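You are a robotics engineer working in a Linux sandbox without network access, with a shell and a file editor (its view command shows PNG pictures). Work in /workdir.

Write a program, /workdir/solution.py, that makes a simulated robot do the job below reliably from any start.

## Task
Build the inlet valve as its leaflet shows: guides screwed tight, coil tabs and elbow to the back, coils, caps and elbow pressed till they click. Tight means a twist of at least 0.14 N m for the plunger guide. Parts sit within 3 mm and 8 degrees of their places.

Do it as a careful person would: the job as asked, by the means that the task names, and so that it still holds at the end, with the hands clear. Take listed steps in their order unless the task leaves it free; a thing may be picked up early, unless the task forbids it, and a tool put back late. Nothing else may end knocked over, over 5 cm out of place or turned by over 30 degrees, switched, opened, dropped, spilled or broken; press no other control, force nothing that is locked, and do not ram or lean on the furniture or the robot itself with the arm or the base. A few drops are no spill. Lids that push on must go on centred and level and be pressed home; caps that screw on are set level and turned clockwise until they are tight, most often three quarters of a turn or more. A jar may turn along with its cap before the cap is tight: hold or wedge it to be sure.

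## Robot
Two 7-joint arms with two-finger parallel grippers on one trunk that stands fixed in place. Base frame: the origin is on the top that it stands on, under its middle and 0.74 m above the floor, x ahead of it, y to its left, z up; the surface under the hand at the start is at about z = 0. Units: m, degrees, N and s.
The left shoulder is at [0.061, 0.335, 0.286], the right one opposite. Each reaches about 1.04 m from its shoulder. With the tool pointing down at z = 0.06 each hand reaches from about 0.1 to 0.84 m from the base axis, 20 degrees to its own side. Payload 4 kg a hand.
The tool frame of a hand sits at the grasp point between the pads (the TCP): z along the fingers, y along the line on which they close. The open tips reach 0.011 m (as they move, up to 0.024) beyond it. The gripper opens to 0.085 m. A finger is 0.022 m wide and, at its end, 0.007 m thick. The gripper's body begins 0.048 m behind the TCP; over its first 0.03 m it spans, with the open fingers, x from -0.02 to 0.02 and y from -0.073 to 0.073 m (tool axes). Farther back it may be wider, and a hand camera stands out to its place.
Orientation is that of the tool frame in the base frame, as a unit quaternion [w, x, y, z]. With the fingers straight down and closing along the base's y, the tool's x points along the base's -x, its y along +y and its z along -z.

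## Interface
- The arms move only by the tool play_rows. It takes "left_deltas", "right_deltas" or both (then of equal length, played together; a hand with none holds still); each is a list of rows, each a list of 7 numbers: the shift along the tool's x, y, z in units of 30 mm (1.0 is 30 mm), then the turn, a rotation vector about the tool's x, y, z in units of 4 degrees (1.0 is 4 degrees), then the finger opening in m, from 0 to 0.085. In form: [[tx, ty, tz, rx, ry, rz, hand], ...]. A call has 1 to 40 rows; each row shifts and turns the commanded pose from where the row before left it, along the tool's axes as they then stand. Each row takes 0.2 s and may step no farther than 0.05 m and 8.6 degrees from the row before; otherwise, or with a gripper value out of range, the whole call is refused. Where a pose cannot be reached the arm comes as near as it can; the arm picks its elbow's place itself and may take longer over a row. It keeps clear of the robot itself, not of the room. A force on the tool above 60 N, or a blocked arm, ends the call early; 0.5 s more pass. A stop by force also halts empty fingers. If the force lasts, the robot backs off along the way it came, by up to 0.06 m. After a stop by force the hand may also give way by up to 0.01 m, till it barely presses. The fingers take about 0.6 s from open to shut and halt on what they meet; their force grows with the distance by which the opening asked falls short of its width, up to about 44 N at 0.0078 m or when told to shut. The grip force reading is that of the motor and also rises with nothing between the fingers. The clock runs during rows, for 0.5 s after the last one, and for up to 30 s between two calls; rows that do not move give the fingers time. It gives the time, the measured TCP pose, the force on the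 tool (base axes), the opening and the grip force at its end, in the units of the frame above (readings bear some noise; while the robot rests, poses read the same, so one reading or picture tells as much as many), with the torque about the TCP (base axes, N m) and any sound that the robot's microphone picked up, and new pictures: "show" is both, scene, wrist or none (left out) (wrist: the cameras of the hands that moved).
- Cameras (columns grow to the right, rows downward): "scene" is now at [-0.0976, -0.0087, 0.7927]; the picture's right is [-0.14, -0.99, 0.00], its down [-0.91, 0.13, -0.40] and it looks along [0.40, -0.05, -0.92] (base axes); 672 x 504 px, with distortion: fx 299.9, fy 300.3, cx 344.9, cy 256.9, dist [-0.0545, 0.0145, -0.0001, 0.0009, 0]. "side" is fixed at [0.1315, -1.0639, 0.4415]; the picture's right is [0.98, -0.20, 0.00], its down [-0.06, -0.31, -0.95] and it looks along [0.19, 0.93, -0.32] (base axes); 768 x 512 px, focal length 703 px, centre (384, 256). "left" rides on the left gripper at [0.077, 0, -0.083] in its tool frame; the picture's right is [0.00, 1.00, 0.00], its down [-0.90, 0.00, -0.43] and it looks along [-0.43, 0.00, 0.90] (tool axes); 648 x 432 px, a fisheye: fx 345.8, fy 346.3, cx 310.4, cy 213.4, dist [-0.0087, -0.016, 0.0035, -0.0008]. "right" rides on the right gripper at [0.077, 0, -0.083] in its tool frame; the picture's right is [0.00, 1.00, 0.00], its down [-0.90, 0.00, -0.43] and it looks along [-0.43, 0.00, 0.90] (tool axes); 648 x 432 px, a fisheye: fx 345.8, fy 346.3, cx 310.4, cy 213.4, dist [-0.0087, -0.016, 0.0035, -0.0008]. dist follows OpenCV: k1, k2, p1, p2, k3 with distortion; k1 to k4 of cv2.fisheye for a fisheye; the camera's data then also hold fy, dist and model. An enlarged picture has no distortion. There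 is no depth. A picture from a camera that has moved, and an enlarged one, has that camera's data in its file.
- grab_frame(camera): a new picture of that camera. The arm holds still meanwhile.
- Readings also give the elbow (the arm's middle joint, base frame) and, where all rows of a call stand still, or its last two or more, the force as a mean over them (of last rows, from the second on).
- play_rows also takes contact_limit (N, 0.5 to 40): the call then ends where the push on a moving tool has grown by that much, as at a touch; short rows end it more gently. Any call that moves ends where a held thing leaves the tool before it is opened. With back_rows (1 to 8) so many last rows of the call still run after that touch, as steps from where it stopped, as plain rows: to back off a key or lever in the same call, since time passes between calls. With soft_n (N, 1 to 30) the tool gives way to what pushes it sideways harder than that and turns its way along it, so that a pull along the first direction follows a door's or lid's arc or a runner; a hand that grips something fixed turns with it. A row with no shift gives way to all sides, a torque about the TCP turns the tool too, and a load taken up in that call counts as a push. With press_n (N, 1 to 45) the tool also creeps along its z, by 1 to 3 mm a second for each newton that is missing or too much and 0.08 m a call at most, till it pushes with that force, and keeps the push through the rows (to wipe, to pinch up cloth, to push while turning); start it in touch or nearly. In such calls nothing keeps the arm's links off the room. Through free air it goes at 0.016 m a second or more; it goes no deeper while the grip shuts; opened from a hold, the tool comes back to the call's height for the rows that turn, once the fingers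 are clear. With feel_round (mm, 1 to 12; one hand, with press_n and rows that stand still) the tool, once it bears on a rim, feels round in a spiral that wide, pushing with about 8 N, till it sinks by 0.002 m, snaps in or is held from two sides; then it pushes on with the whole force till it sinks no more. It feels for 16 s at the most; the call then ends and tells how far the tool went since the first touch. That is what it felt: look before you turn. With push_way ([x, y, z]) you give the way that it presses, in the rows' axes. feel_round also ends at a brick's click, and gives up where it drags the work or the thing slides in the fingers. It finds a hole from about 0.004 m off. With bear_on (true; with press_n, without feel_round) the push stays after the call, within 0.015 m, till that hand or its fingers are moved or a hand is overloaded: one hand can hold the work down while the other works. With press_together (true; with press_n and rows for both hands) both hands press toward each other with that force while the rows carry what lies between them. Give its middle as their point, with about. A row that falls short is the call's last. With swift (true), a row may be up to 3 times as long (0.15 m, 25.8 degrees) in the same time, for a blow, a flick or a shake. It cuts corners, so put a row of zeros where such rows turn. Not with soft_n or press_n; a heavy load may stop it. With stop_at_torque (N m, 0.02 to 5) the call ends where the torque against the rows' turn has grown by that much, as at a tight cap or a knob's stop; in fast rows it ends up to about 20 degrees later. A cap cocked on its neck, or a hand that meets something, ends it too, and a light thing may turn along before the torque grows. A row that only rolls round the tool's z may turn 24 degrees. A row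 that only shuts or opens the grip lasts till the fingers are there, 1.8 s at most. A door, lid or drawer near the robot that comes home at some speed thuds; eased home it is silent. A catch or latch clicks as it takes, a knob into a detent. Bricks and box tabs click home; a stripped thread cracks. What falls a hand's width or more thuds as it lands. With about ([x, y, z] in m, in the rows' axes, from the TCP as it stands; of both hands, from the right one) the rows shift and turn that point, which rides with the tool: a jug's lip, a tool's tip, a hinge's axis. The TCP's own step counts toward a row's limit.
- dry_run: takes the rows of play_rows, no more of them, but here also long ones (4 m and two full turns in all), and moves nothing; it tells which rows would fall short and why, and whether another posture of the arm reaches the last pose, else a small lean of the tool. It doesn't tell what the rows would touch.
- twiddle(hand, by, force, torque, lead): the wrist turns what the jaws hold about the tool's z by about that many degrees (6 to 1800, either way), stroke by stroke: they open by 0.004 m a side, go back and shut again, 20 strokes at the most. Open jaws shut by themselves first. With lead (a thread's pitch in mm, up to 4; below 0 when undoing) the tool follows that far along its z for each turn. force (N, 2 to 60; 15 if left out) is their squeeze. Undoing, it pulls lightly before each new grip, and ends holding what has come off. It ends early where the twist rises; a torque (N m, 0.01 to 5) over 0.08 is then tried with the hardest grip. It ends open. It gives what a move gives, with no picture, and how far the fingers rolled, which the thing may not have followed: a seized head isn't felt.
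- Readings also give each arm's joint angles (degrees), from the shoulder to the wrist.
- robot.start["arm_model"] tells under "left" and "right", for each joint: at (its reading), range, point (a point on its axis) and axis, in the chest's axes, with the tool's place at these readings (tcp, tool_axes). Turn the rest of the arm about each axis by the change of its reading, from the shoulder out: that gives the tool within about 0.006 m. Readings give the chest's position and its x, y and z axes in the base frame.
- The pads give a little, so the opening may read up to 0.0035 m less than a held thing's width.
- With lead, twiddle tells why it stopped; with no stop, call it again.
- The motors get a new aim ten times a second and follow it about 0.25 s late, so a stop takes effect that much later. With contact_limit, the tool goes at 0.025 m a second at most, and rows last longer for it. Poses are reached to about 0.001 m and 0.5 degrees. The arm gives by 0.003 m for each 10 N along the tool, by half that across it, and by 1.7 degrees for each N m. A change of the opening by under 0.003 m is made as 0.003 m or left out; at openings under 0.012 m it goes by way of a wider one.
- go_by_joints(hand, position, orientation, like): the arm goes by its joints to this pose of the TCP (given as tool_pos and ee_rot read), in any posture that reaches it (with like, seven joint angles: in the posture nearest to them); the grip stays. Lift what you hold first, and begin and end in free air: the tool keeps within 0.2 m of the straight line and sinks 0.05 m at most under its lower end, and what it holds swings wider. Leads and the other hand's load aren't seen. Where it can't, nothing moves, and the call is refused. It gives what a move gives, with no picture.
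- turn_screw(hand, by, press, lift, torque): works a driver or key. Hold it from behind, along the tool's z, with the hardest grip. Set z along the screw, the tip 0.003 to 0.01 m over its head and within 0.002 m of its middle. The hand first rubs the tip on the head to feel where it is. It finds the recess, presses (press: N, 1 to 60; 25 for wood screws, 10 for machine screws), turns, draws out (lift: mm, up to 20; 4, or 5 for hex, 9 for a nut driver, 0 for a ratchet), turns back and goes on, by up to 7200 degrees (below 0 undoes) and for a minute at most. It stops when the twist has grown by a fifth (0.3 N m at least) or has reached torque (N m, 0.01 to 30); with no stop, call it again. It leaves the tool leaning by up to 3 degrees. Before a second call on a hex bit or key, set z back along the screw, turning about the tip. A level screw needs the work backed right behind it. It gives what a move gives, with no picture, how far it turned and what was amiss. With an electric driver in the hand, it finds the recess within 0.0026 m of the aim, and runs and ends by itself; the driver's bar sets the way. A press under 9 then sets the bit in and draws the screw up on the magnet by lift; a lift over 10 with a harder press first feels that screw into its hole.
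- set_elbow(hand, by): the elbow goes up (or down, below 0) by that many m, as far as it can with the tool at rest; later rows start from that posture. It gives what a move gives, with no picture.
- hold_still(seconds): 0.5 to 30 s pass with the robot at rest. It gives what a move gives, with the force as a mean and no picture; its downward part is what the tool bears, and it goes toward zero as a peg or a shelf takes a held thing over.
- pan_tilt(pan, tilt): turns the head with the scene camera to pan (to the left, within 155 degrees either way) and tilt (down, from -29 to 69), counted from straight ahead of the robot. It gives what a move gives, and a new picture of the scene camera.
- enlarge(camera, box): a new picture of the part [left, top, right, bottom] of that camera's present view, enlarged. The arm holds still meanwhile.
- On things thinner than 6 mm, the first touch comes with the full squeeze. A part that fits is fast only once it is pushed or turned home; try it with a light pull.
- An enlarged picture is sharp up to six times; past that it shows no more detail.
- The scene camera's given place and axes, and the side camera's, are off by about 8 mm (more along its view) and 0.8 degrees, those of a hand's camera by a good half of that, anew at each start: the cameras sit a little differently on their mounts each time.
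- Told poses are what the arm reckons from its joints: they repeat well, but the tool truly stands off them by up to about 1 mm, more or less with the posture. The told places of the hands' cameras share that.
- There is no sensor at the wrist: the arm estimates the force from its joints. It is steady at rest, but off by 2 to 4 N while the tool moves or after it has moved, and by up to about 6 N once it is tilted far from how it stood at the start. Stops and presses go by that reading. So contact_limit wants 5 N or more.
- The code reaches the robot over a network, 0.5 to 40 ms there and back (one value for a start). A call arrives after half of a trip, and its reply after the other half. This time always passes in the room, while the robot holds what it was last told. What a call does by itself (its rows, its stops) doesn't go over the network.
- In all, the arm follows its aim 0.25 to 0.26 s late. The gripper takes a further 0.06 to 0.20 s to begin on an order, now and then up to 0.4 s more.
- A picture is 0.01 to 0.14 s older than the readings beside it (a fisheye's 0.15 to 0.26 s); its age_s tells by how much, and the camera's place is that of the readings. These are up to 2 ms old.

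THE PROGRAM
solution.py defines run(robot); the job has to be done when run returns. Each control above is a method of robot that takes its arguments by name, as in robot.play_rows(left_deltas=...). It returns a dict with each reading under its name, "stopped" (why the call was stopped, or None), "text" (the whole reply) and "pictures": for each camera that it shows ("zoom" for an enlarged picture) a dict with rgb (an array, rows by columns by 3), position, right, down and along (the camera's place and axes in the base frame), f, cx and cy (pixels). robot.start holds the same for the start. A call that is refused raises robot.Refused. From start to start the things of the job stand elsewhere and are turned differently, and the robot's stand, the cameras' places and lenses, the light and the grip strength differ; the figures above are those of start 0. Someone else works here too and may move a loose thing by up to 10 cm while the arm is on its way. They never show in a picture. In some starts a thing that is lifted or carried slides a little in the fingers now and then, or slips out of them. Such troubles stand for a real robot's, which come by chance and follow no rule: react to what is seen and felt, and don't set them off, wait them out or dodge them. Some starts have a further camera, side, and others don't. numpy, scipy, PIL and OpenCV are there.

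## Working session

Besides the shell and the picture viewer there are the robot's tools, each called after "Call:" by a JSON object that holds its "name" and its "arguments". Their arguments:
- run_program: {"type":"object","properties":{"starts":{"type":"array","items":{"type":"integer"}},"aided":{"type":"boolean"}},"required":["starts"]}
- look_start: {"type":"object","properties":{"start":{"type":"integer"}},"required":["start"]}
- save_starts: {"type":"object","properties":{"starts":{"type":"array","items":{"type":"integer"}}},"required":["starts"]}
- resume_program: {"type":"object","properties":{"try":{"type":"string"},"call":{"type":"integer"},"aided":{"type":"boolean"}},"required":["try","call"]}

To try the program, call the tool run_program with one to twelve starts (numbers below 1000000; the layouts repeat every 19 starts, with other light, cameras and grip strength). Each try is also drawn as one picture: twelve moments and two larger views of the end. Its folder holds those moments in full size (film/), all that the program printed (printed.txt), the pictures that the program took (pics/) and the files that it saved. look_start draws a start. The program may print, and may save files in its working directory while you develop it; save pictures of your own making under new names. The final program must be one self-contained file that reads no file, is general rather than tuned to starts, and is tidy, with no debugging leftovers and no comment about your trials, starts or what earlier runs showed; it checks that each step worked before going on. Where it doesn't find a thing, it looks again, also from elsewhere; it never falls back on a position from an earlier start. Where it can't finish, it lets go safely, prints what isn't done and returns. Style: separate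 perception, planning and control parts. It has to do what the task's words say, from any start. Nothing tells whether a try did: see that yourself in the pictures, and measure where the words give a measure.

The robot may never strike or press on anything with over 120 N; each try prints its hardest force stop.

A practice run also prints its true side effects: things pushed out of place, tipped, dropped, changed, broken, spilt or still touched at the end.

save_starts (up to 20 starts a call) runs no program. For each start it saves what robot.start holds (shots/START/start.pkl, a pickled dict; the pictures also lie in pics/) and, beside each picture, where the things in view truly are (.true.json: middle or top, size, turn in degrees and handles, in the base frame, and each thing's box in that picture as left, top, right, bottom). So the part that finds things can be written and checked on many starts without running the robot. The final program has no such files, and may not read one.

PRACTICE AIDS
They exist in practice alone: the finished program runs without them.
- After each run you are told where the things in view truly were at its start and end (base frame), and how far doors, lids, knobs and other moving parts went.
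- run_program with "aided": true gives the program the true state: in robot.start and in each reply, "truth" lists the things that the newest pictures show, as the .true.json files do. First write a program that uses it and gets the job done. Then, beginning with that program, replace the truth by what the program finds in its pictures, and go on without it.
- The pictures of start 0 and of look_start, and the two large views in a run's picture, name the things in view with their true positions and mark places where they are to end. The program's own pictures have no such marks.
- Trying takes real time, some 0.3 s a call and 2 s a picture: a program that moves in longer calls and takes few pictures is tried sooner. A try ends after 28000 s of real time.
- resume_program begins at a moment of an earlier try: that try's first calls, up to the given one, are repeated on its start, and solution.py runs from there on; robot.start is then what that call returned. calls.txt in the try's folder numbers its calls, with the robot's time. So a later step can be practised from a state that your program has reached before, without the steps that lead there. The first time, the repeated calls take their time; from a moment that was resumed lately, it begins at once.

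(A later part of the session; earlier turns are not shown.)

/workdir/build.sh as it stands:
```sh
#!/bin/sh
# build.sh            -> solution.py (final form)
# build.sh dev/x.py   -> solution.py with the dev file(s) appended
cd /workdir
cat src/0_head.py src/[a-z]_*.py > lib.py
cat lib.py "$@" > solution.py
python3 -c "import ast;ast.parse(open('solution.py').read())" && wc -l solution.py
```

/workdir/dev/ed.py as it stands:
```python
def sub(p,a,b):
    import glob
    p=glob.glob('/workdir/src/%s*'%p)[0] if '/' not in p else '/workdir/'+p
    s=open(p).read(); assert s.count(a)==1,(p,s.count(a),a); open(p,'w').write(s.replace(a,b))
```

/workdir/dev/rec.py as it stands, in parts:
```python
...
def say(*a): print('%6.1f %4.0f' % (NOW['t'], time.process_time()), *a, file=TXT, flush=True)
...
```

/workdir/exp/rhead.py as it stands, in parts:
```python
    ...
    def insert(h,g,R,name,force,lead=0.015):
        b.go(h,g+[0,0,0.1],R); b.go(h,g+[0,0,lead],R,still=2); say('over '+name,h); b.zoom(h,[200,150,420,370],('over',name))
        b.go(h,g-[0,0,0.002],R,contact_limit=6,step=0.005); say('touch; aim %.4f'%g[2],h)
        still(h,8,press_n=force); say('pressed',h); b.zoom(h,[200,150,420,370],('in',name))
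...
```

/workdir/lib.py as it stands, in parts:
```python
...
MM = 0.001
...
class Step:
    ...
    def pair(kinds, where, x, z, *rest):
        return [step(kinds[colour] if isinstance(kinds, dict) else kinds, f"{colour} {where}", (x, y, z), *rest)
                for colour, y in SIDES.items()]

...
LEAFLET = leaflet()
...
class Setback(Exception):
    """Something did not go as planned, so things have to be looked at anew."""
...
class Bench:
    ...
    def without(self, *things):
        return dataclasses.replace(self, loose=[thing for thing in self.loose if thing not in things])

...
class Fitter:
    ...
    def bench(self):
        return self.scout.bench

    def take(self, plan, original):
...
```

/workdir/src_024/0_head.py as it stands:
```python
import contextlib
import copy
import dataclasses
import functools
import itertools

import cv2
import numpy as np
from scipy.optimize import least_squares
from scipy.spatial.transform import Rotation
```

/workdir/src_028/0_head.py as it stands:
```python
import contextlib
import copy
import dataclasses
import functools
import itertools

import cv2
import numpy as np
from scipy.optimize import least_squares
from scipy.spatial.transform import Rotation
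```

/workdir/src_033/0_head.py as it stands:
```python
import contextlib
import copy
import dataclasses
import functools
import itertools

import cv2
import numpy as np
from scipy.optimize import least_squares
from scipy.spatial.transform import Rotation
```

```bash
cd /workdir; python3 - <<'E'
import sys; sys.path.insert(0,'dev')
from ed import sub
sub('f_plans','''def plan_next(arms, bench, thing, step, dice, reluctance):
    """The best next move for a thing: into the valve, or onto the board in a handier pose; or None.
''','''def plan_next(arms, bench, thing, step, dice, reluctance, due=True):
    """The best next move for a thing: into the valve if it is due, or onto the board in a handy pose; or None.
''')
sub('f_plans','''    for rest in (None, *kind.rests[:2]):
''','''    for rest in [None] * due + list(kind.rests[:2]):
''')
sub('j_job','''            if plan is None:
                raise Setback(f"there is no way to take the {thing.kind.name}")
            fitter.take(plan, thing)
''','''            if plan is None and attempt:
                thing, plan = self.plan_room(thing)
            if plan is None:
                raise Setback(f"there is no way to take the {thing.kind.name}")
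            fitter.take(plan, thing)
''')
sub('j_job','''    def find(self, step, attempt):
''','''    def plan_room(self, crowded):
        """A neighbour of a thing that cannot be taken, and the plan that moves it aside."""
        scout = self.scout
        for gap, thing in scout.bench.neighbours(crowded):
            step = next(step for step in LEAFLET if step.kind is thing.kind)
            plan = gap < 30 * MM and plan_next(scout.arms, scout.bench, thing, step, scout.dice, 2, due=False)
            if plan:
                return thing, plan
        return crowded, None

    def find(self, step, attempt):
''')
sub('d_bench','''    def ground(self, points):
''','''    def neighbours(self, thing):
        """The other loose things with the rough gap to each, the nearest first."""
        return sorted(((np.linalg.norm(other.middle - thing.middle) - other.radius - thing.radius, other)
                       for other in self.without(thing).loose), key=lambda pair: pair[0])

    def ground(self, points):
''')
E
cat > dev/x_room.py <<'E'

_pn = plan_next
FORCED = {}
def plan_next(arms, bench, thing, step, dice, reluctance, due=True):
    n = bench.neighbours(thing)
    if due and n and n[0][0] < 30 * MM and FORCED.get(step, 0) < 2:
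        FORCED[step] = FORCED.get(step, 0) + 1
        say('FORCED none', step, n[0][0], n[0][1].kind.name)
        return None
    return _pn(arms, bench, thing, step, dice, reluctance, due)
E
sh build.sh dev/rec.py dev/x_room.py
```

```text
2633 solution.py
```

Call:
{"name": "run_program", "arguments": {"starts": [119,138,127,128,129,130,131,133], "aided": true}}

```text
start 119: the program ran to its end; ended at 2019 s after 1124 calls; force stops 0; side effects: none; picture: runs/034_start119/film.png
truly, at the start (base frame, m): valve diaphragm middle [0.192, -0.206, 0.019], turned 35.0 degrees; steel plunger middle [0.155, -0.209, 0.015], turned 81.0 degrees; filter screen middle [0.399, 0.028, 0.021], turned -121.0 degrees; valve diaphragm middle [0.375, -0.212, 0.019], turned 109.0 degrees; steel plunger middle [0.311, 0.27, 0.026], turned 65.0 degrees; filter screen middle [0.376, -0.31, 0.021], turned -121.0 degrees; plunger guide middle [0.165, 0.014, 0.018], turned -115.0 degrees; red coil middle [0.147, -0.396, 0.016], turned 150.0 degrees; red dust cap middle [0.152, -0.014, 0.017], turned -90.0 degrees; plunger guide middle [0.137, -0.134, 0.014], turned -160.0 degrees; blue coil middle [0.365, 0.203, 0.027], turned 127.0 degrees; blue dust cap middle [0.346, -0.395, 0.028], turned 136.0 degrees; outlet elbow middle [0.374, 0.138, 0.02], turned -44.0 degrees; valve leaflet middle [0.617, -0.347, 0.133], turned -92.0 degrees; valve body middle [0.271, -0.08, 0.034], turned -90.0 degrees; valve job board middle [0.341, -0.08, 0.017], turned -90.0 degrees
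truly, at the end (base frame, m): valve diaphragm middle [0.287, -0.115, 0.059], turned 35.0 degrees; steel plunger middle [0.287, -0.115, 0.073], turned 111.0 degrees; filter screen middle [0.24, -0.046, 0.055], turned -121.0 degrees; valve diaphragm middle [0.288, -0.046, 0.059], turned 122.0 degrees; steel plunger middle [0.288, -0.046, 0.073], turned 51.0 degrees; filter screen middle [0.239, -0.114, 0.056], turned -120.0 degrees; plunger guide middle [0.287, -0.114, 0.078], turned 5.0 degrees; red coil middle [0.296, -0.046, 0.086], turned -88.0 degrees; red dust cap middle [0.239, -0.046, 0.052], turned -74.0 degrees; plunger guide middle [0.287, -0.046, 0.078], turned 57.0 degrees; blue coil middle [0.295, -0.114, 0.086], turned -89.0 degrees; blue dust cap middle [0.239, -0.114, 0.052], turned 135.0 degrees; outlet elbow middle [0.331, -0.081, 0.052], turned -93.0 degrees
Setback: there is no way to take the elbow.
Setback: there is no way to take the diaphragm.
Setback: there is no way to take the plunger.
Setback: there is no way to take the guide.
The valve is built.

start 138: the program ran to its end; ended at 2028 s after 1152 calls; force stops 0; side effects: none; picture: runs/034_start138/film.png
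truly, at the start (base frame, m): valve diaphragm middle [0.192, -0.206, 0.019], turned 35.0 degrees; steel plunger middle [0.155, -0.209, 0.015], turned 81.0 degrees; filter screen middle [0.399, 0.028, 0.021], turned -121.0 degrees; valve diaphragm middle [0.375, -0.212, 0.019], turned 109.0 degrees; steel plunger middle [0.311, 0.27, 0.026], turned 65.0 degrees; filter screen middle [0.376, -0.31, 0.021], turned -121.0 degrees; plunger guide middle [0.165, 0.014, 0.018], turned -115.0 degrees; red coil middle [0.147, -0.396, 0.016], turned 150.0 degrees; red dust cap middle [0.152, -0.014, 0.017], turned -90.0 degrees; plunger guide middle [0.137, -0.134, 0.014], turned -160.0 degrees; blue coil middle [0.365, 0.203, 0.027], turned 127.0 degrees; blue dust cap middle [0.346, -0.395, 0.028], turned 136.0 degrees; outlet elbow middle [0.374, 0.138, 0.02], turned -44.0 degrees; valve leaflet middle [0.617, -0.347, 0.133], turned -92.0 degrees; valve job board middle [0.341, -0.08, 0.017], turned -90.0 degrees; valve body middle [0.271, -0.08, 0.034], turned -90.0 degrees
truly, at the end (base frame, m): valve diaphragm middle [0.287, -0.114, 0.059], turned 18.0 degrees; steel plunger middle [0.287, -0.046, 0.073], turned 39.0 degrees; filter screen middle [0.239, -0.046, 0.055], turned -119.0 degrees; valve diaphragm middle [0.287, -0.046, 0.059], turned 50.0 degrees; steel plunger middle [0.286, -0.114, 0.073], turned -160.0 degrees; filter screen middle [0.238, -0.114, 0.055], turned -121.0 degrees; plunger guide middle [0.286, -0.046, 0.078], turned 15.0 degrees; red coil middle [0.295, -0.046, 0.086], turned -90.0 degrees; red dust cap middle [0.238, -0.046, 0.052], turned -107.0 degrees; plunger guide middle [0.287, -0.114, 0.078], turned 150.0 degrees; blue coil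 middle [0.295, -0.114, 0.086], turned -89.0 degrees; blue dust cap middle [0.239, -0.114, 0.052], turned 135.0 degrees; outlet elbow middle [0.33, -0.08, 0.052], turned -90.0 degrees
Setback: there is no way to take the elbow.
Setback: there is no way to take the diaphragm.
Setback: there is no way to take the diaphragm.
Setback: the guide is not where it was.
The valve is built.

start 127: the program ran to its end; ended at 1925 s after 1085 calls; force stops 0; side effects: none; picture: runs/034_start127/film.png
truly, at the start (base frame, m): valve diaphragm middle [0.217, 0.212, 0.019], turned -103.0 degrees; steel plunger middle [0.152, 0.087, 0.015], turned 105.0 degrees; filter screen middle [0.366, 0.267, 0.021], turned -23.0 degrees; valve diaphragm middle [0.305, -0.228, 0.019], turned -96.0 degrees; steel plunger middle [0.383, 0.199, 0.026], turned -151.0 degrees; filter screen middle [0.306, -0.32, 0.021], turned -51.0 degrees; plunger guide middle [0.172, 0.334, 0.018], turned -55.0 degrees; red coil middle [0.235, -0.193, 0.027], turned -108.0 degrees; red dust cap middle [0.134, -0.045, 0.017], turned 148.0 degrees; plunger guide middle [0.171, -0.24, 0.018], turned 147.0 degrees; blue coil middle [0.357, 0.35, 0.027], turned 10.0 degrees; blue dust cap middle [0.353, -0.242, 0.028], turned 18.0 degrees; outlet elbow middle [0.427, 0.194, 0.02], turned -97.0 degrees; valve body middle [0.271, 0.02, 0.034], turned -90.0 degrees; valve job board middle [0.341, 0.02, 0.017], turned -90.0 degrees; valve leaflet middle [0.611, -0.25, 0.133], turned -90.0 degrees
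truly, at the end (base frame, m): valve diaphragm middle [0.288, -0.014, 0.059], turned -125.0 degrees; steel plunger middle [0.288, -0.014, 0.073], turned 109.0 degrees; filter screen middle [0.239, -0.014, 0.055], turned -22.0 degrees; valve diaphragm middle [0.287, 0.054, 0.059], turned -95.0 degrees; steel plunger middle [0.287, 0.054, 0.073], turned 164.0 degrees; filter screen middle [0.239, 0.054, 0.055], turned -110.0 degrees; plunger guide middle [0.287, 0.054, 0.078], turned -120.0 degrees; red coil middle [0.296, 0.054, 0.086], turned -90.0 degrees; red dust cap middle [0.239, 0.054, 0.052], turned 148.0 degrees; plunger guide middle [0.288, -0.014, 0.078], turned -127.0 degrees; blue coil middle [0.296, -0.014, 0.086], turned -90.0 degrees; blue dust cap middle [0.24, -0.014, 0.052], turned 3.0 degrees; outlet elbow middle [0.331, 0.02, 0.052], turned -90.0 degrees
Setback: there is no way to take the elbow.
Setback: the right arm was stopped on its way: stopped (right hand): the held thing left the tool; the commanded pose is now the measured one.
Setback: there is no way to take the guide.
Setback: the left hand was stopped on its way up: stopped in row 3 (left hand): the held thing left the tool; the commanded pose is now the measured one.
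The valve is built.

start 128: the program ran to its end; ended at 1685 s after 924 calls; force stops 0; side effects: none; picture: runs/034_start128/film.png
truly, at the start (base frame, m): valve diaphragm middle [0.205, 0.102, 0.019], turned -77.0 degrees; steel plunger middle [0.154, 0.092, 0.015], turned -60.0 degrees; filter screen middle [0.4, 0.16, 0.021], turned -16.0 degrees; valve diaphragm middle [0.332, -0.359, 0.019], turned 77.0 degrees; steel plunger middle [0.319, 0.055, 0.026], turned 94.0 degrees; filter screen middle [0.31, -0.279, 0.021], turned -165.0 degrees; plunger guide middle [0.149, 0.172, 0.014], turned -16.0 degrees; red coil middle [0.152, -0.169, 0.016], turned -66.0 degrees; red dust cap middle [0.263, 0.257, 0.028], turned 152.0 degrees; plunger guide middle [0.161, -0.037, 0.014], turned 106.0 degrees; blue coil middle [0.427, -0.079, 0.027], turned 168.0 degrees; blue dust cap middle [0.413, -0.17, 0.028], turned 107.0 degrees; outlet elbow middle [0.424, 0.011, 0.02], turned -37.0 degrees; valve leaflet middle [0.611, -0.35, 0.133], turned -90.0 degrees; valve job board middle [0.341, -0.08, 0.017], turned -90.0 degrees; valve body middle [0.271, -0.08, 0.034], turned -90.0 degrees
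truly, at the end (base frame, m): valve diaphragm middle [0.287, -0.114, 0.059], turned -93.0 degrees; steel plunger middle [0.286, -0.046, 0.073], turned -15.0 degrees; filter screen middle [0.239, -0.114, 0.055], turned -16.0 degrees; valve diaphragm middle [0.287, -0.047, 0.059], turned 78.0 degrees; steel plunger middle [0.287, -0.114, 0.073], turned 94.0 degrees; filter screen middle [0.239, -0.046, 0.055], turned -164.0 degrees; plunger guide middle [0.287, -0.046, 0.078], turned -61.0 degrees; red coil middle [0.296, -0.046, 0.086], turned -89.0 degrees; red dust cap middle [0.239, -0.046, 0.052], turned 92.0 degrees; plunger guide middle [0.287, -0.114, 0.078], turned -57.0 degrees; blue coil middle [0.295, -0.115, 0.086], turned -92.0 degrees; blue dust cap middle [0.239, -0.114, 0.052], turned 107.0 degrees; outlet elbow middle [0.331, -0.081, 0.052], turned -91.0 degrees
Setback: there is no way to take the diaphragm.
The valve is built.

start 129: the program ran to its end; ended at 1707 s after 960 calls; force stops 0; side effects: none; picture: runs/034_start129/film.png
truly, at the start (base frame, m): valve diaphragm middle [0.202, 0.117, 0.019], turned 168.0 degrees; steel plunger middle [0.261, -0.342, 0.026], turned -158.0 degrees; filter screen middle [0.465, 0.048, 0.021], turned 48.0 degrees; valve diaphragm middle [0.287, -0.384, 0.019], turned -44.0 degrees; steel plunger middle [0.416, -0.119, 0.026], turned 121.0 degrees; filter screen middle [0.331, -0.198, 0.021], turned 2.0 degrees; plunger guide middle [0.128, 0.153, 0.014], turned 159.0 degrees; red coil middle [0.142, -0.309, 0.013], turned 107.0 degrees; red dust cap middle [0.212, 0.24, 0.028], turned -92.0 degrees; plunger guide middle [0.175, -0.417, 0.018], turned -20.0 degrees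; blue coil middle [0.408, -0.05, 0.027], turned -59.0 degrees; blue dust cap middle [0.424, -0.158, 0.028], turned 176.0 degrees; outlet elbow middle [0.386, 0.135, 0.02], turned -38.0 degrees; valve leaflet middle [0.611, -0.35, 0.133], turned -90.0 degrees; valve body middle [0.271, -0.08, 0.034], turned -90.0 degrees; valve job board middle [0.341, -0.08, 0.017], turned -90.0 degrees
truly, at the end (base frame, m): valve diaphragm middle [0.288, -0.046, 0.059], turned -176.0 degrees; steel plunger middle [0.288, -0.046, 0.073], turned -118.0 degrees; filter screen middle [0.465, 0.048, 0.021], turned 48.0 degrees; valve diaphragm middle [0.287, -0.114, 0.059], turned -49.0 degrees; steel plunger middle [0.287, -0.114, 0.073], turned 123.0 degrees; filter screen middle [0.402, -0.301, 0.021], turned -18.0 degrees; plunger guide middle [0.287, -0.114, 0.078], turned -31.0 degrees; red coil middle [0.308, -0.258, 0.029], turned 74.0 degrees; red dust cap middle [0.212, 0.24, 0.028], turned -92.0 degrees; plunger guide middle [0.287, -0.046, 0.078], turned 118.0 degrees; blue coil middle [0.408, -0.05, 0.027], turned -59.0 degrees; blue dust cap middle [0.42, -0.203, 0.028], turned 164.0 degrees; outlet elbow middle [0.331, -0.08, 0.052], turned -89.0 degrees
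Setback: there is no way to take the diaphragm.
Setback: there is no way to take the diaphragm.
Setback: there is no way to take the plunger.
Setback: the guide is not where it was.
Setback: the red coil cannot be made handy.
Setback: the red coil did not come up.
Setback: the fingers did not shut well on the red coil.
Setback: the fingers did not shut well on the red coil.
Setback: there is no way to take the red coil.
Setback: there is no way to take the red coil.
Setback: there is no way to take the red coil.
Setback: there is no way to take the red coil.
Giving up: too many setbacks.
Not done: red coil (red seat), blue coil (blue seat), screen (red inlet), screen (blue inlet), red cap (red inlet), blue cap (blue inlet)

start 130: the program ran to its end; ended at 1978 s after 1135 calls; force stops 0; side effects: none; picture: runs/034_start130/film.png
truly, at the start (base frame, m): valve diaphragm middle [0.203, -0.113, 0.019], turned 93.0 degrees; steel plunger middle [0.131, 0.099, 0.015], turned 21.0 degrees; filter screen middle [0.383, 0.039, 0.021], turned 162.0 degrees; valve diaphragm middle [0.339, -0.304, 0.019], turned 0.0 degrees; steel plunger middle [0.334, 0.232, 0.026], turned -70.0 degrees; filter screen middle [0.31, -0.168, 0.021], turned -73.0 degrees; plunger guide middle [0.116, 0.188, 0.014], turned 63.0 degrees; red coil middle [0.237, -0.303, 0.027], turned -61.0 degrees; red dust cap middle [0.279, 0.145, 0.028], turned -21.0 degrees; plunger guide middle [0.142, -0.112, 0.014], turned -138.0 degrees; blue coil middle [0.314, 0.319, 0.027], turned 166.0 degrees; blue dust cap middle [0.433, -0.05, 0.028], turned -42.0 degrees; outlet elbow middle [0.376, 0.293, 0.02], turned -47.0 degrees; valve leaflet middle [0.616, -0.226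, 0.133], turned -89.0 degrees; valve job board middle [0.341, 0.02, 0.017], turned -90.0 degrees; valve body middle [0.271, 0.02, 0.034], turned -90.0 degrees
truly, at the end (base frame, m): valve diaphragm middle [0.29, -0.013, 0.059], turned 170.0 degrees; steel plunger middle [0.29, -0.013, 0.073], turned 23.0 degrees; filter screen middle [0.242, -0.014, 0.055], turned 163.0 degrees; valve diaphragm middle [0.288, 0.055, 0.059], turned -14.0 degrees; steel plunger middle [0.287, 0.055, 0.073], turned -68.0 degrees; filter screen middle [0.24, 0.054, 0.055], turned -72.0 degrees; plunger guide middle [0.29, -0.013, 0.078], turned -22.0 degrees; red coil middle [0.296, 0.055, 0.086], turned -89.0 degrees; red dust cap middle [0.24, 0.054, 0.052], turned -18.0 degrees; plunger guide middle [0.288, 0.055, 0.078], turned 100.0 degrees; blue coil middle [0.298, -0.013, 0.086], turned -91.0 degrees; blue dust cap middle [0.242, -0.014, 0.052], turned -41.0 degrees; outlet elbow middle [0.332, 0.022, 0.052], turned -90.0 degrees
Setback: there is no way to take the elbow.
Setback: there is no way to take the diaphragm.
Setback: there is no way to take the diaphragm.
Setback: the guide (blue seat) is not tight.
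The valve is built.

start 131: the program ran to its end; ended at 1872 s after 1036 calls; force stops 0; side effects: none; picture: runs/034_start131/film.png
truly, at the start (base frame, m): valve diaphragm middle [0.136, 0.191, 0.008], turned -83.0 degrees; steel plunger middle [0.128, -0.096, 0.015], turned 137.0 degrees; filter screen middle [0.455, 0.04, 0.021], turned -62.0 degrees; valve diaphragm middle [0.296, -0.416, 0.019], turned -91.0 degrees; steel plunger middle [0.318, 0.132, 0.026], turned 73.0 degrees; filter screen middle [0.339, -0.409, 0.021], turned -147.0 degrees; plunger guide middle [0.243, 0.248, 0.027], turned 82.0 degrees; red coil middle [0.148, -0.213, 0.016], turned 101.0 degrees; red dust cap middle [0.237, 0.059, 0.028], turned 171.0 degrees; plunger guide middle [0.285, -0.262, 0.025], turned -38.0 degrees; blue coil middle [0.415, -0.069, 0.027], turned 124.0 degrees; blue dust cap middle [0.394, -0.276, 0.028], turned 60.0 degrees; outlet elbow middle [0.323, 0.24, 0.02], turned -176.0 degrees; valve job board middle [0.341, -0.08, 0.017], turned -90.0 degrees; valve leaflet middle [0.611, -0.35, 0.133], turned -90.0 degrees; valve body middle [0.271, -0.08, 0.034], turned -90.0 degrees
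truly, at the end (base frame, m): valve diaphragm middle [0.287, -0.047, 0.059], turned -83.0 degrees; steel plunger middle [0.287, -0.047, 0.073], turned 136.0 degrees; filter screen middle [0.237, -0.115, 0.056], turned -63.0 degrees; valve diaphragm middle [0.286, -0.116, 0.059], turned -103.0 degrees; steel plunger middle [0.286, -0.116, 0.073], turned 75.0 degrees; filter screen middle [0.238, -0.046, 0.055], turned -133.0 degrees; plunger guide middle [0.287, -0.047, 0.078], turned -122.0 degrees; red coil middle [0.295, -0.048, 0.086], turned -91.0 degrees; red dust cap middle [0.239, -0.047, 0.052], turned 169.0 degrees; plunger guide middle [0.286, -0.115, 0.078], turned -118.0 degrees; blue coil middle [0.294, -0.116, 0.086], turned -91.0 degrees; blue dust cap middle [0.238, -0.115, 0.052], turned 61.0 degrees; outlet elbow middle [0.33, -0.082, 0.052], turned -90.0 degrees
Setback: there is no way to take the elbow.
Setback: there is no way to take the diaphragm.
Setback: the red coil did not come up.
The valve is built.

start 133: the program ran to its end; ended at 2098 s after 1169 calls; force stops 0; side effects: none; picture: runs/034_start133/film.png
truly, at the start (base frame, m): valve diaphragm middle [0.273, 0.237, 0.019], turned -95.0 degrees; steel plunger middle [0.16, -0.281, 0.015], turned 48.0 degrees; filter screen middle [0.308, 0.066, 0.021], turned -56.0 degrees; valve diaphragm middle [0.362, -0.375, 0.019], turned 84.0 degrees; steel plunger middle [0.329, 0.266, 0.026], turned -127.0 degrees; filter screen middle [0.308, -0.409, 0.021], turned -177.0 degrees; plunger guide middle [0.119, 0.158, 0.014], turned 165.0 degrees; red coil middle [0.22, -0.393, 0.027], turned 109.0 degrees; red dust cap middle [0.254, 0.081, 0.028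], turned 127.0 degrees; plunger guide middle [0.261, -0.227, 0.025], turned -69.0 degrees; blue coil middle [0.328, 0.209, 0.027], turned 95.0 degrees; blue dust cap middle [0.374, -0.148, 0.028], turned -80.0 degrees; outlet elbow middle [0.404, -0.092, 0.02], turned 104.0 degrees; valve leaflet middle [0.62, -0.374, 0.133], turned -89.0 degrees; valve job board middle [0.341, -0.08, 0.017], turned -90.0 degrees; valve body middle [0.271, -0.08, 0.034], turned -90.0 degrees
truly, at the end (base frame, m): valve diaphragm middle [0.286, -0.114, 0.059], turned -124.0 degrees; steel plunger middle [0.286, -0.047, 0.073], turned 48.0 degrees; filter screen middle [0.239, -0.114, 0.055], turned -56.0 degrees; valve diaphragm middle [0.286, -0.046, 0.059], turned 53.0 degrees; steel plunger middle [0.286, -0.114, 0.073], turned -97.0 degrees; filter screen middle [0.239, -0.046, 0.055], turned 78.0 degrees; plunger guide middle [0.287, -0.114, 0.078], turned -118.0 degrees; red coil middle [0.295, -0.046, 0.086], turned -90.0 degrees; red dust cap middle [0.239, -0.046, 0.052], turned 127.0 degrees; plunger guide middle [0.287, -0.046, 0.078], turned 133.0 degrees; blue coil middle [0.295, -0.114, 0.086], turned -91.0 degrees; blue dust cap middle [0.239, -0.114, 0.052], turned -114.0 degrees; outlet elbow middle [0.33, -0.08, 0.052], turned -88.0 degrees
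Setback: there is no way to take the elbow.
Setback: there is no way to take the diaphragm.
Setback: there is no way to take the diaphragm.
Setback: there is no way to take the screen.
Setback: there is no way to take the screen.
The valve is built.
```

```bash
cd /workdir; ls; wc -l src/*; grep -n SETBACK runs/034_start129/log.txt
```

```text
build.sh
dev
exp
lg.sh
lib.py
lm.py
log.txt
mont.py
pics
pr.sh
runs
shots
solution.py
src
src_024
src_028
src_033
start0
    12 src/0_head.py
   357 src/a_geometry.py
   233 src/b_catalogue.py
   162 src/c_views.py
   111 src/d_bench.py
   113 src/d_finding.py
   219 src/d_spotting.py
   164 src/d_studying.py
    92 src/e_kinematics.py
   108 src/f_planning.py
   268 src/f_plans.py
   184 src/g_control.py
   174 src/h_scouting.py
   211 src/i_handling.py
   135 src/j_job.py
  2543 total
59: 406.6   42 !!! SETBACK there is no way to take the diaphragm call 217
83: 466.4   46 !!! SETBACK there is no way to take the diaphragm call 260
140: 606.8   59 !!! SETBACK there is no way to take the plunger call 361
229: 983.8   84 !!! SETBACK the guide is not where it was call 553
341:1502.7  116 !!! SETBACK the red coil cannot be made handy call 829
351:1531.7  119 !!! SETBACK the red coil did not come up call 849
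363:1571.6  124 !!! SETBACK the fingers did not shut well on the red coil call 873
386:1637.5  132 !!! SETBACK the fingers did not shut well on the red coil call 920
392:1672.0  138 !!! SETBACK there is no way to take the red coil call 939
396:1681.9  141 !!! SETBACK there is no way to take the red coil call 945
400:1690.9  143 !!! SETBACK there is no way to take the red coil call 951
404:1698.8  146 !!! SETBACK there is no way to take the red coil call 957
405:1698.8  146 !!! SETBACK too many setbacks call 957
```

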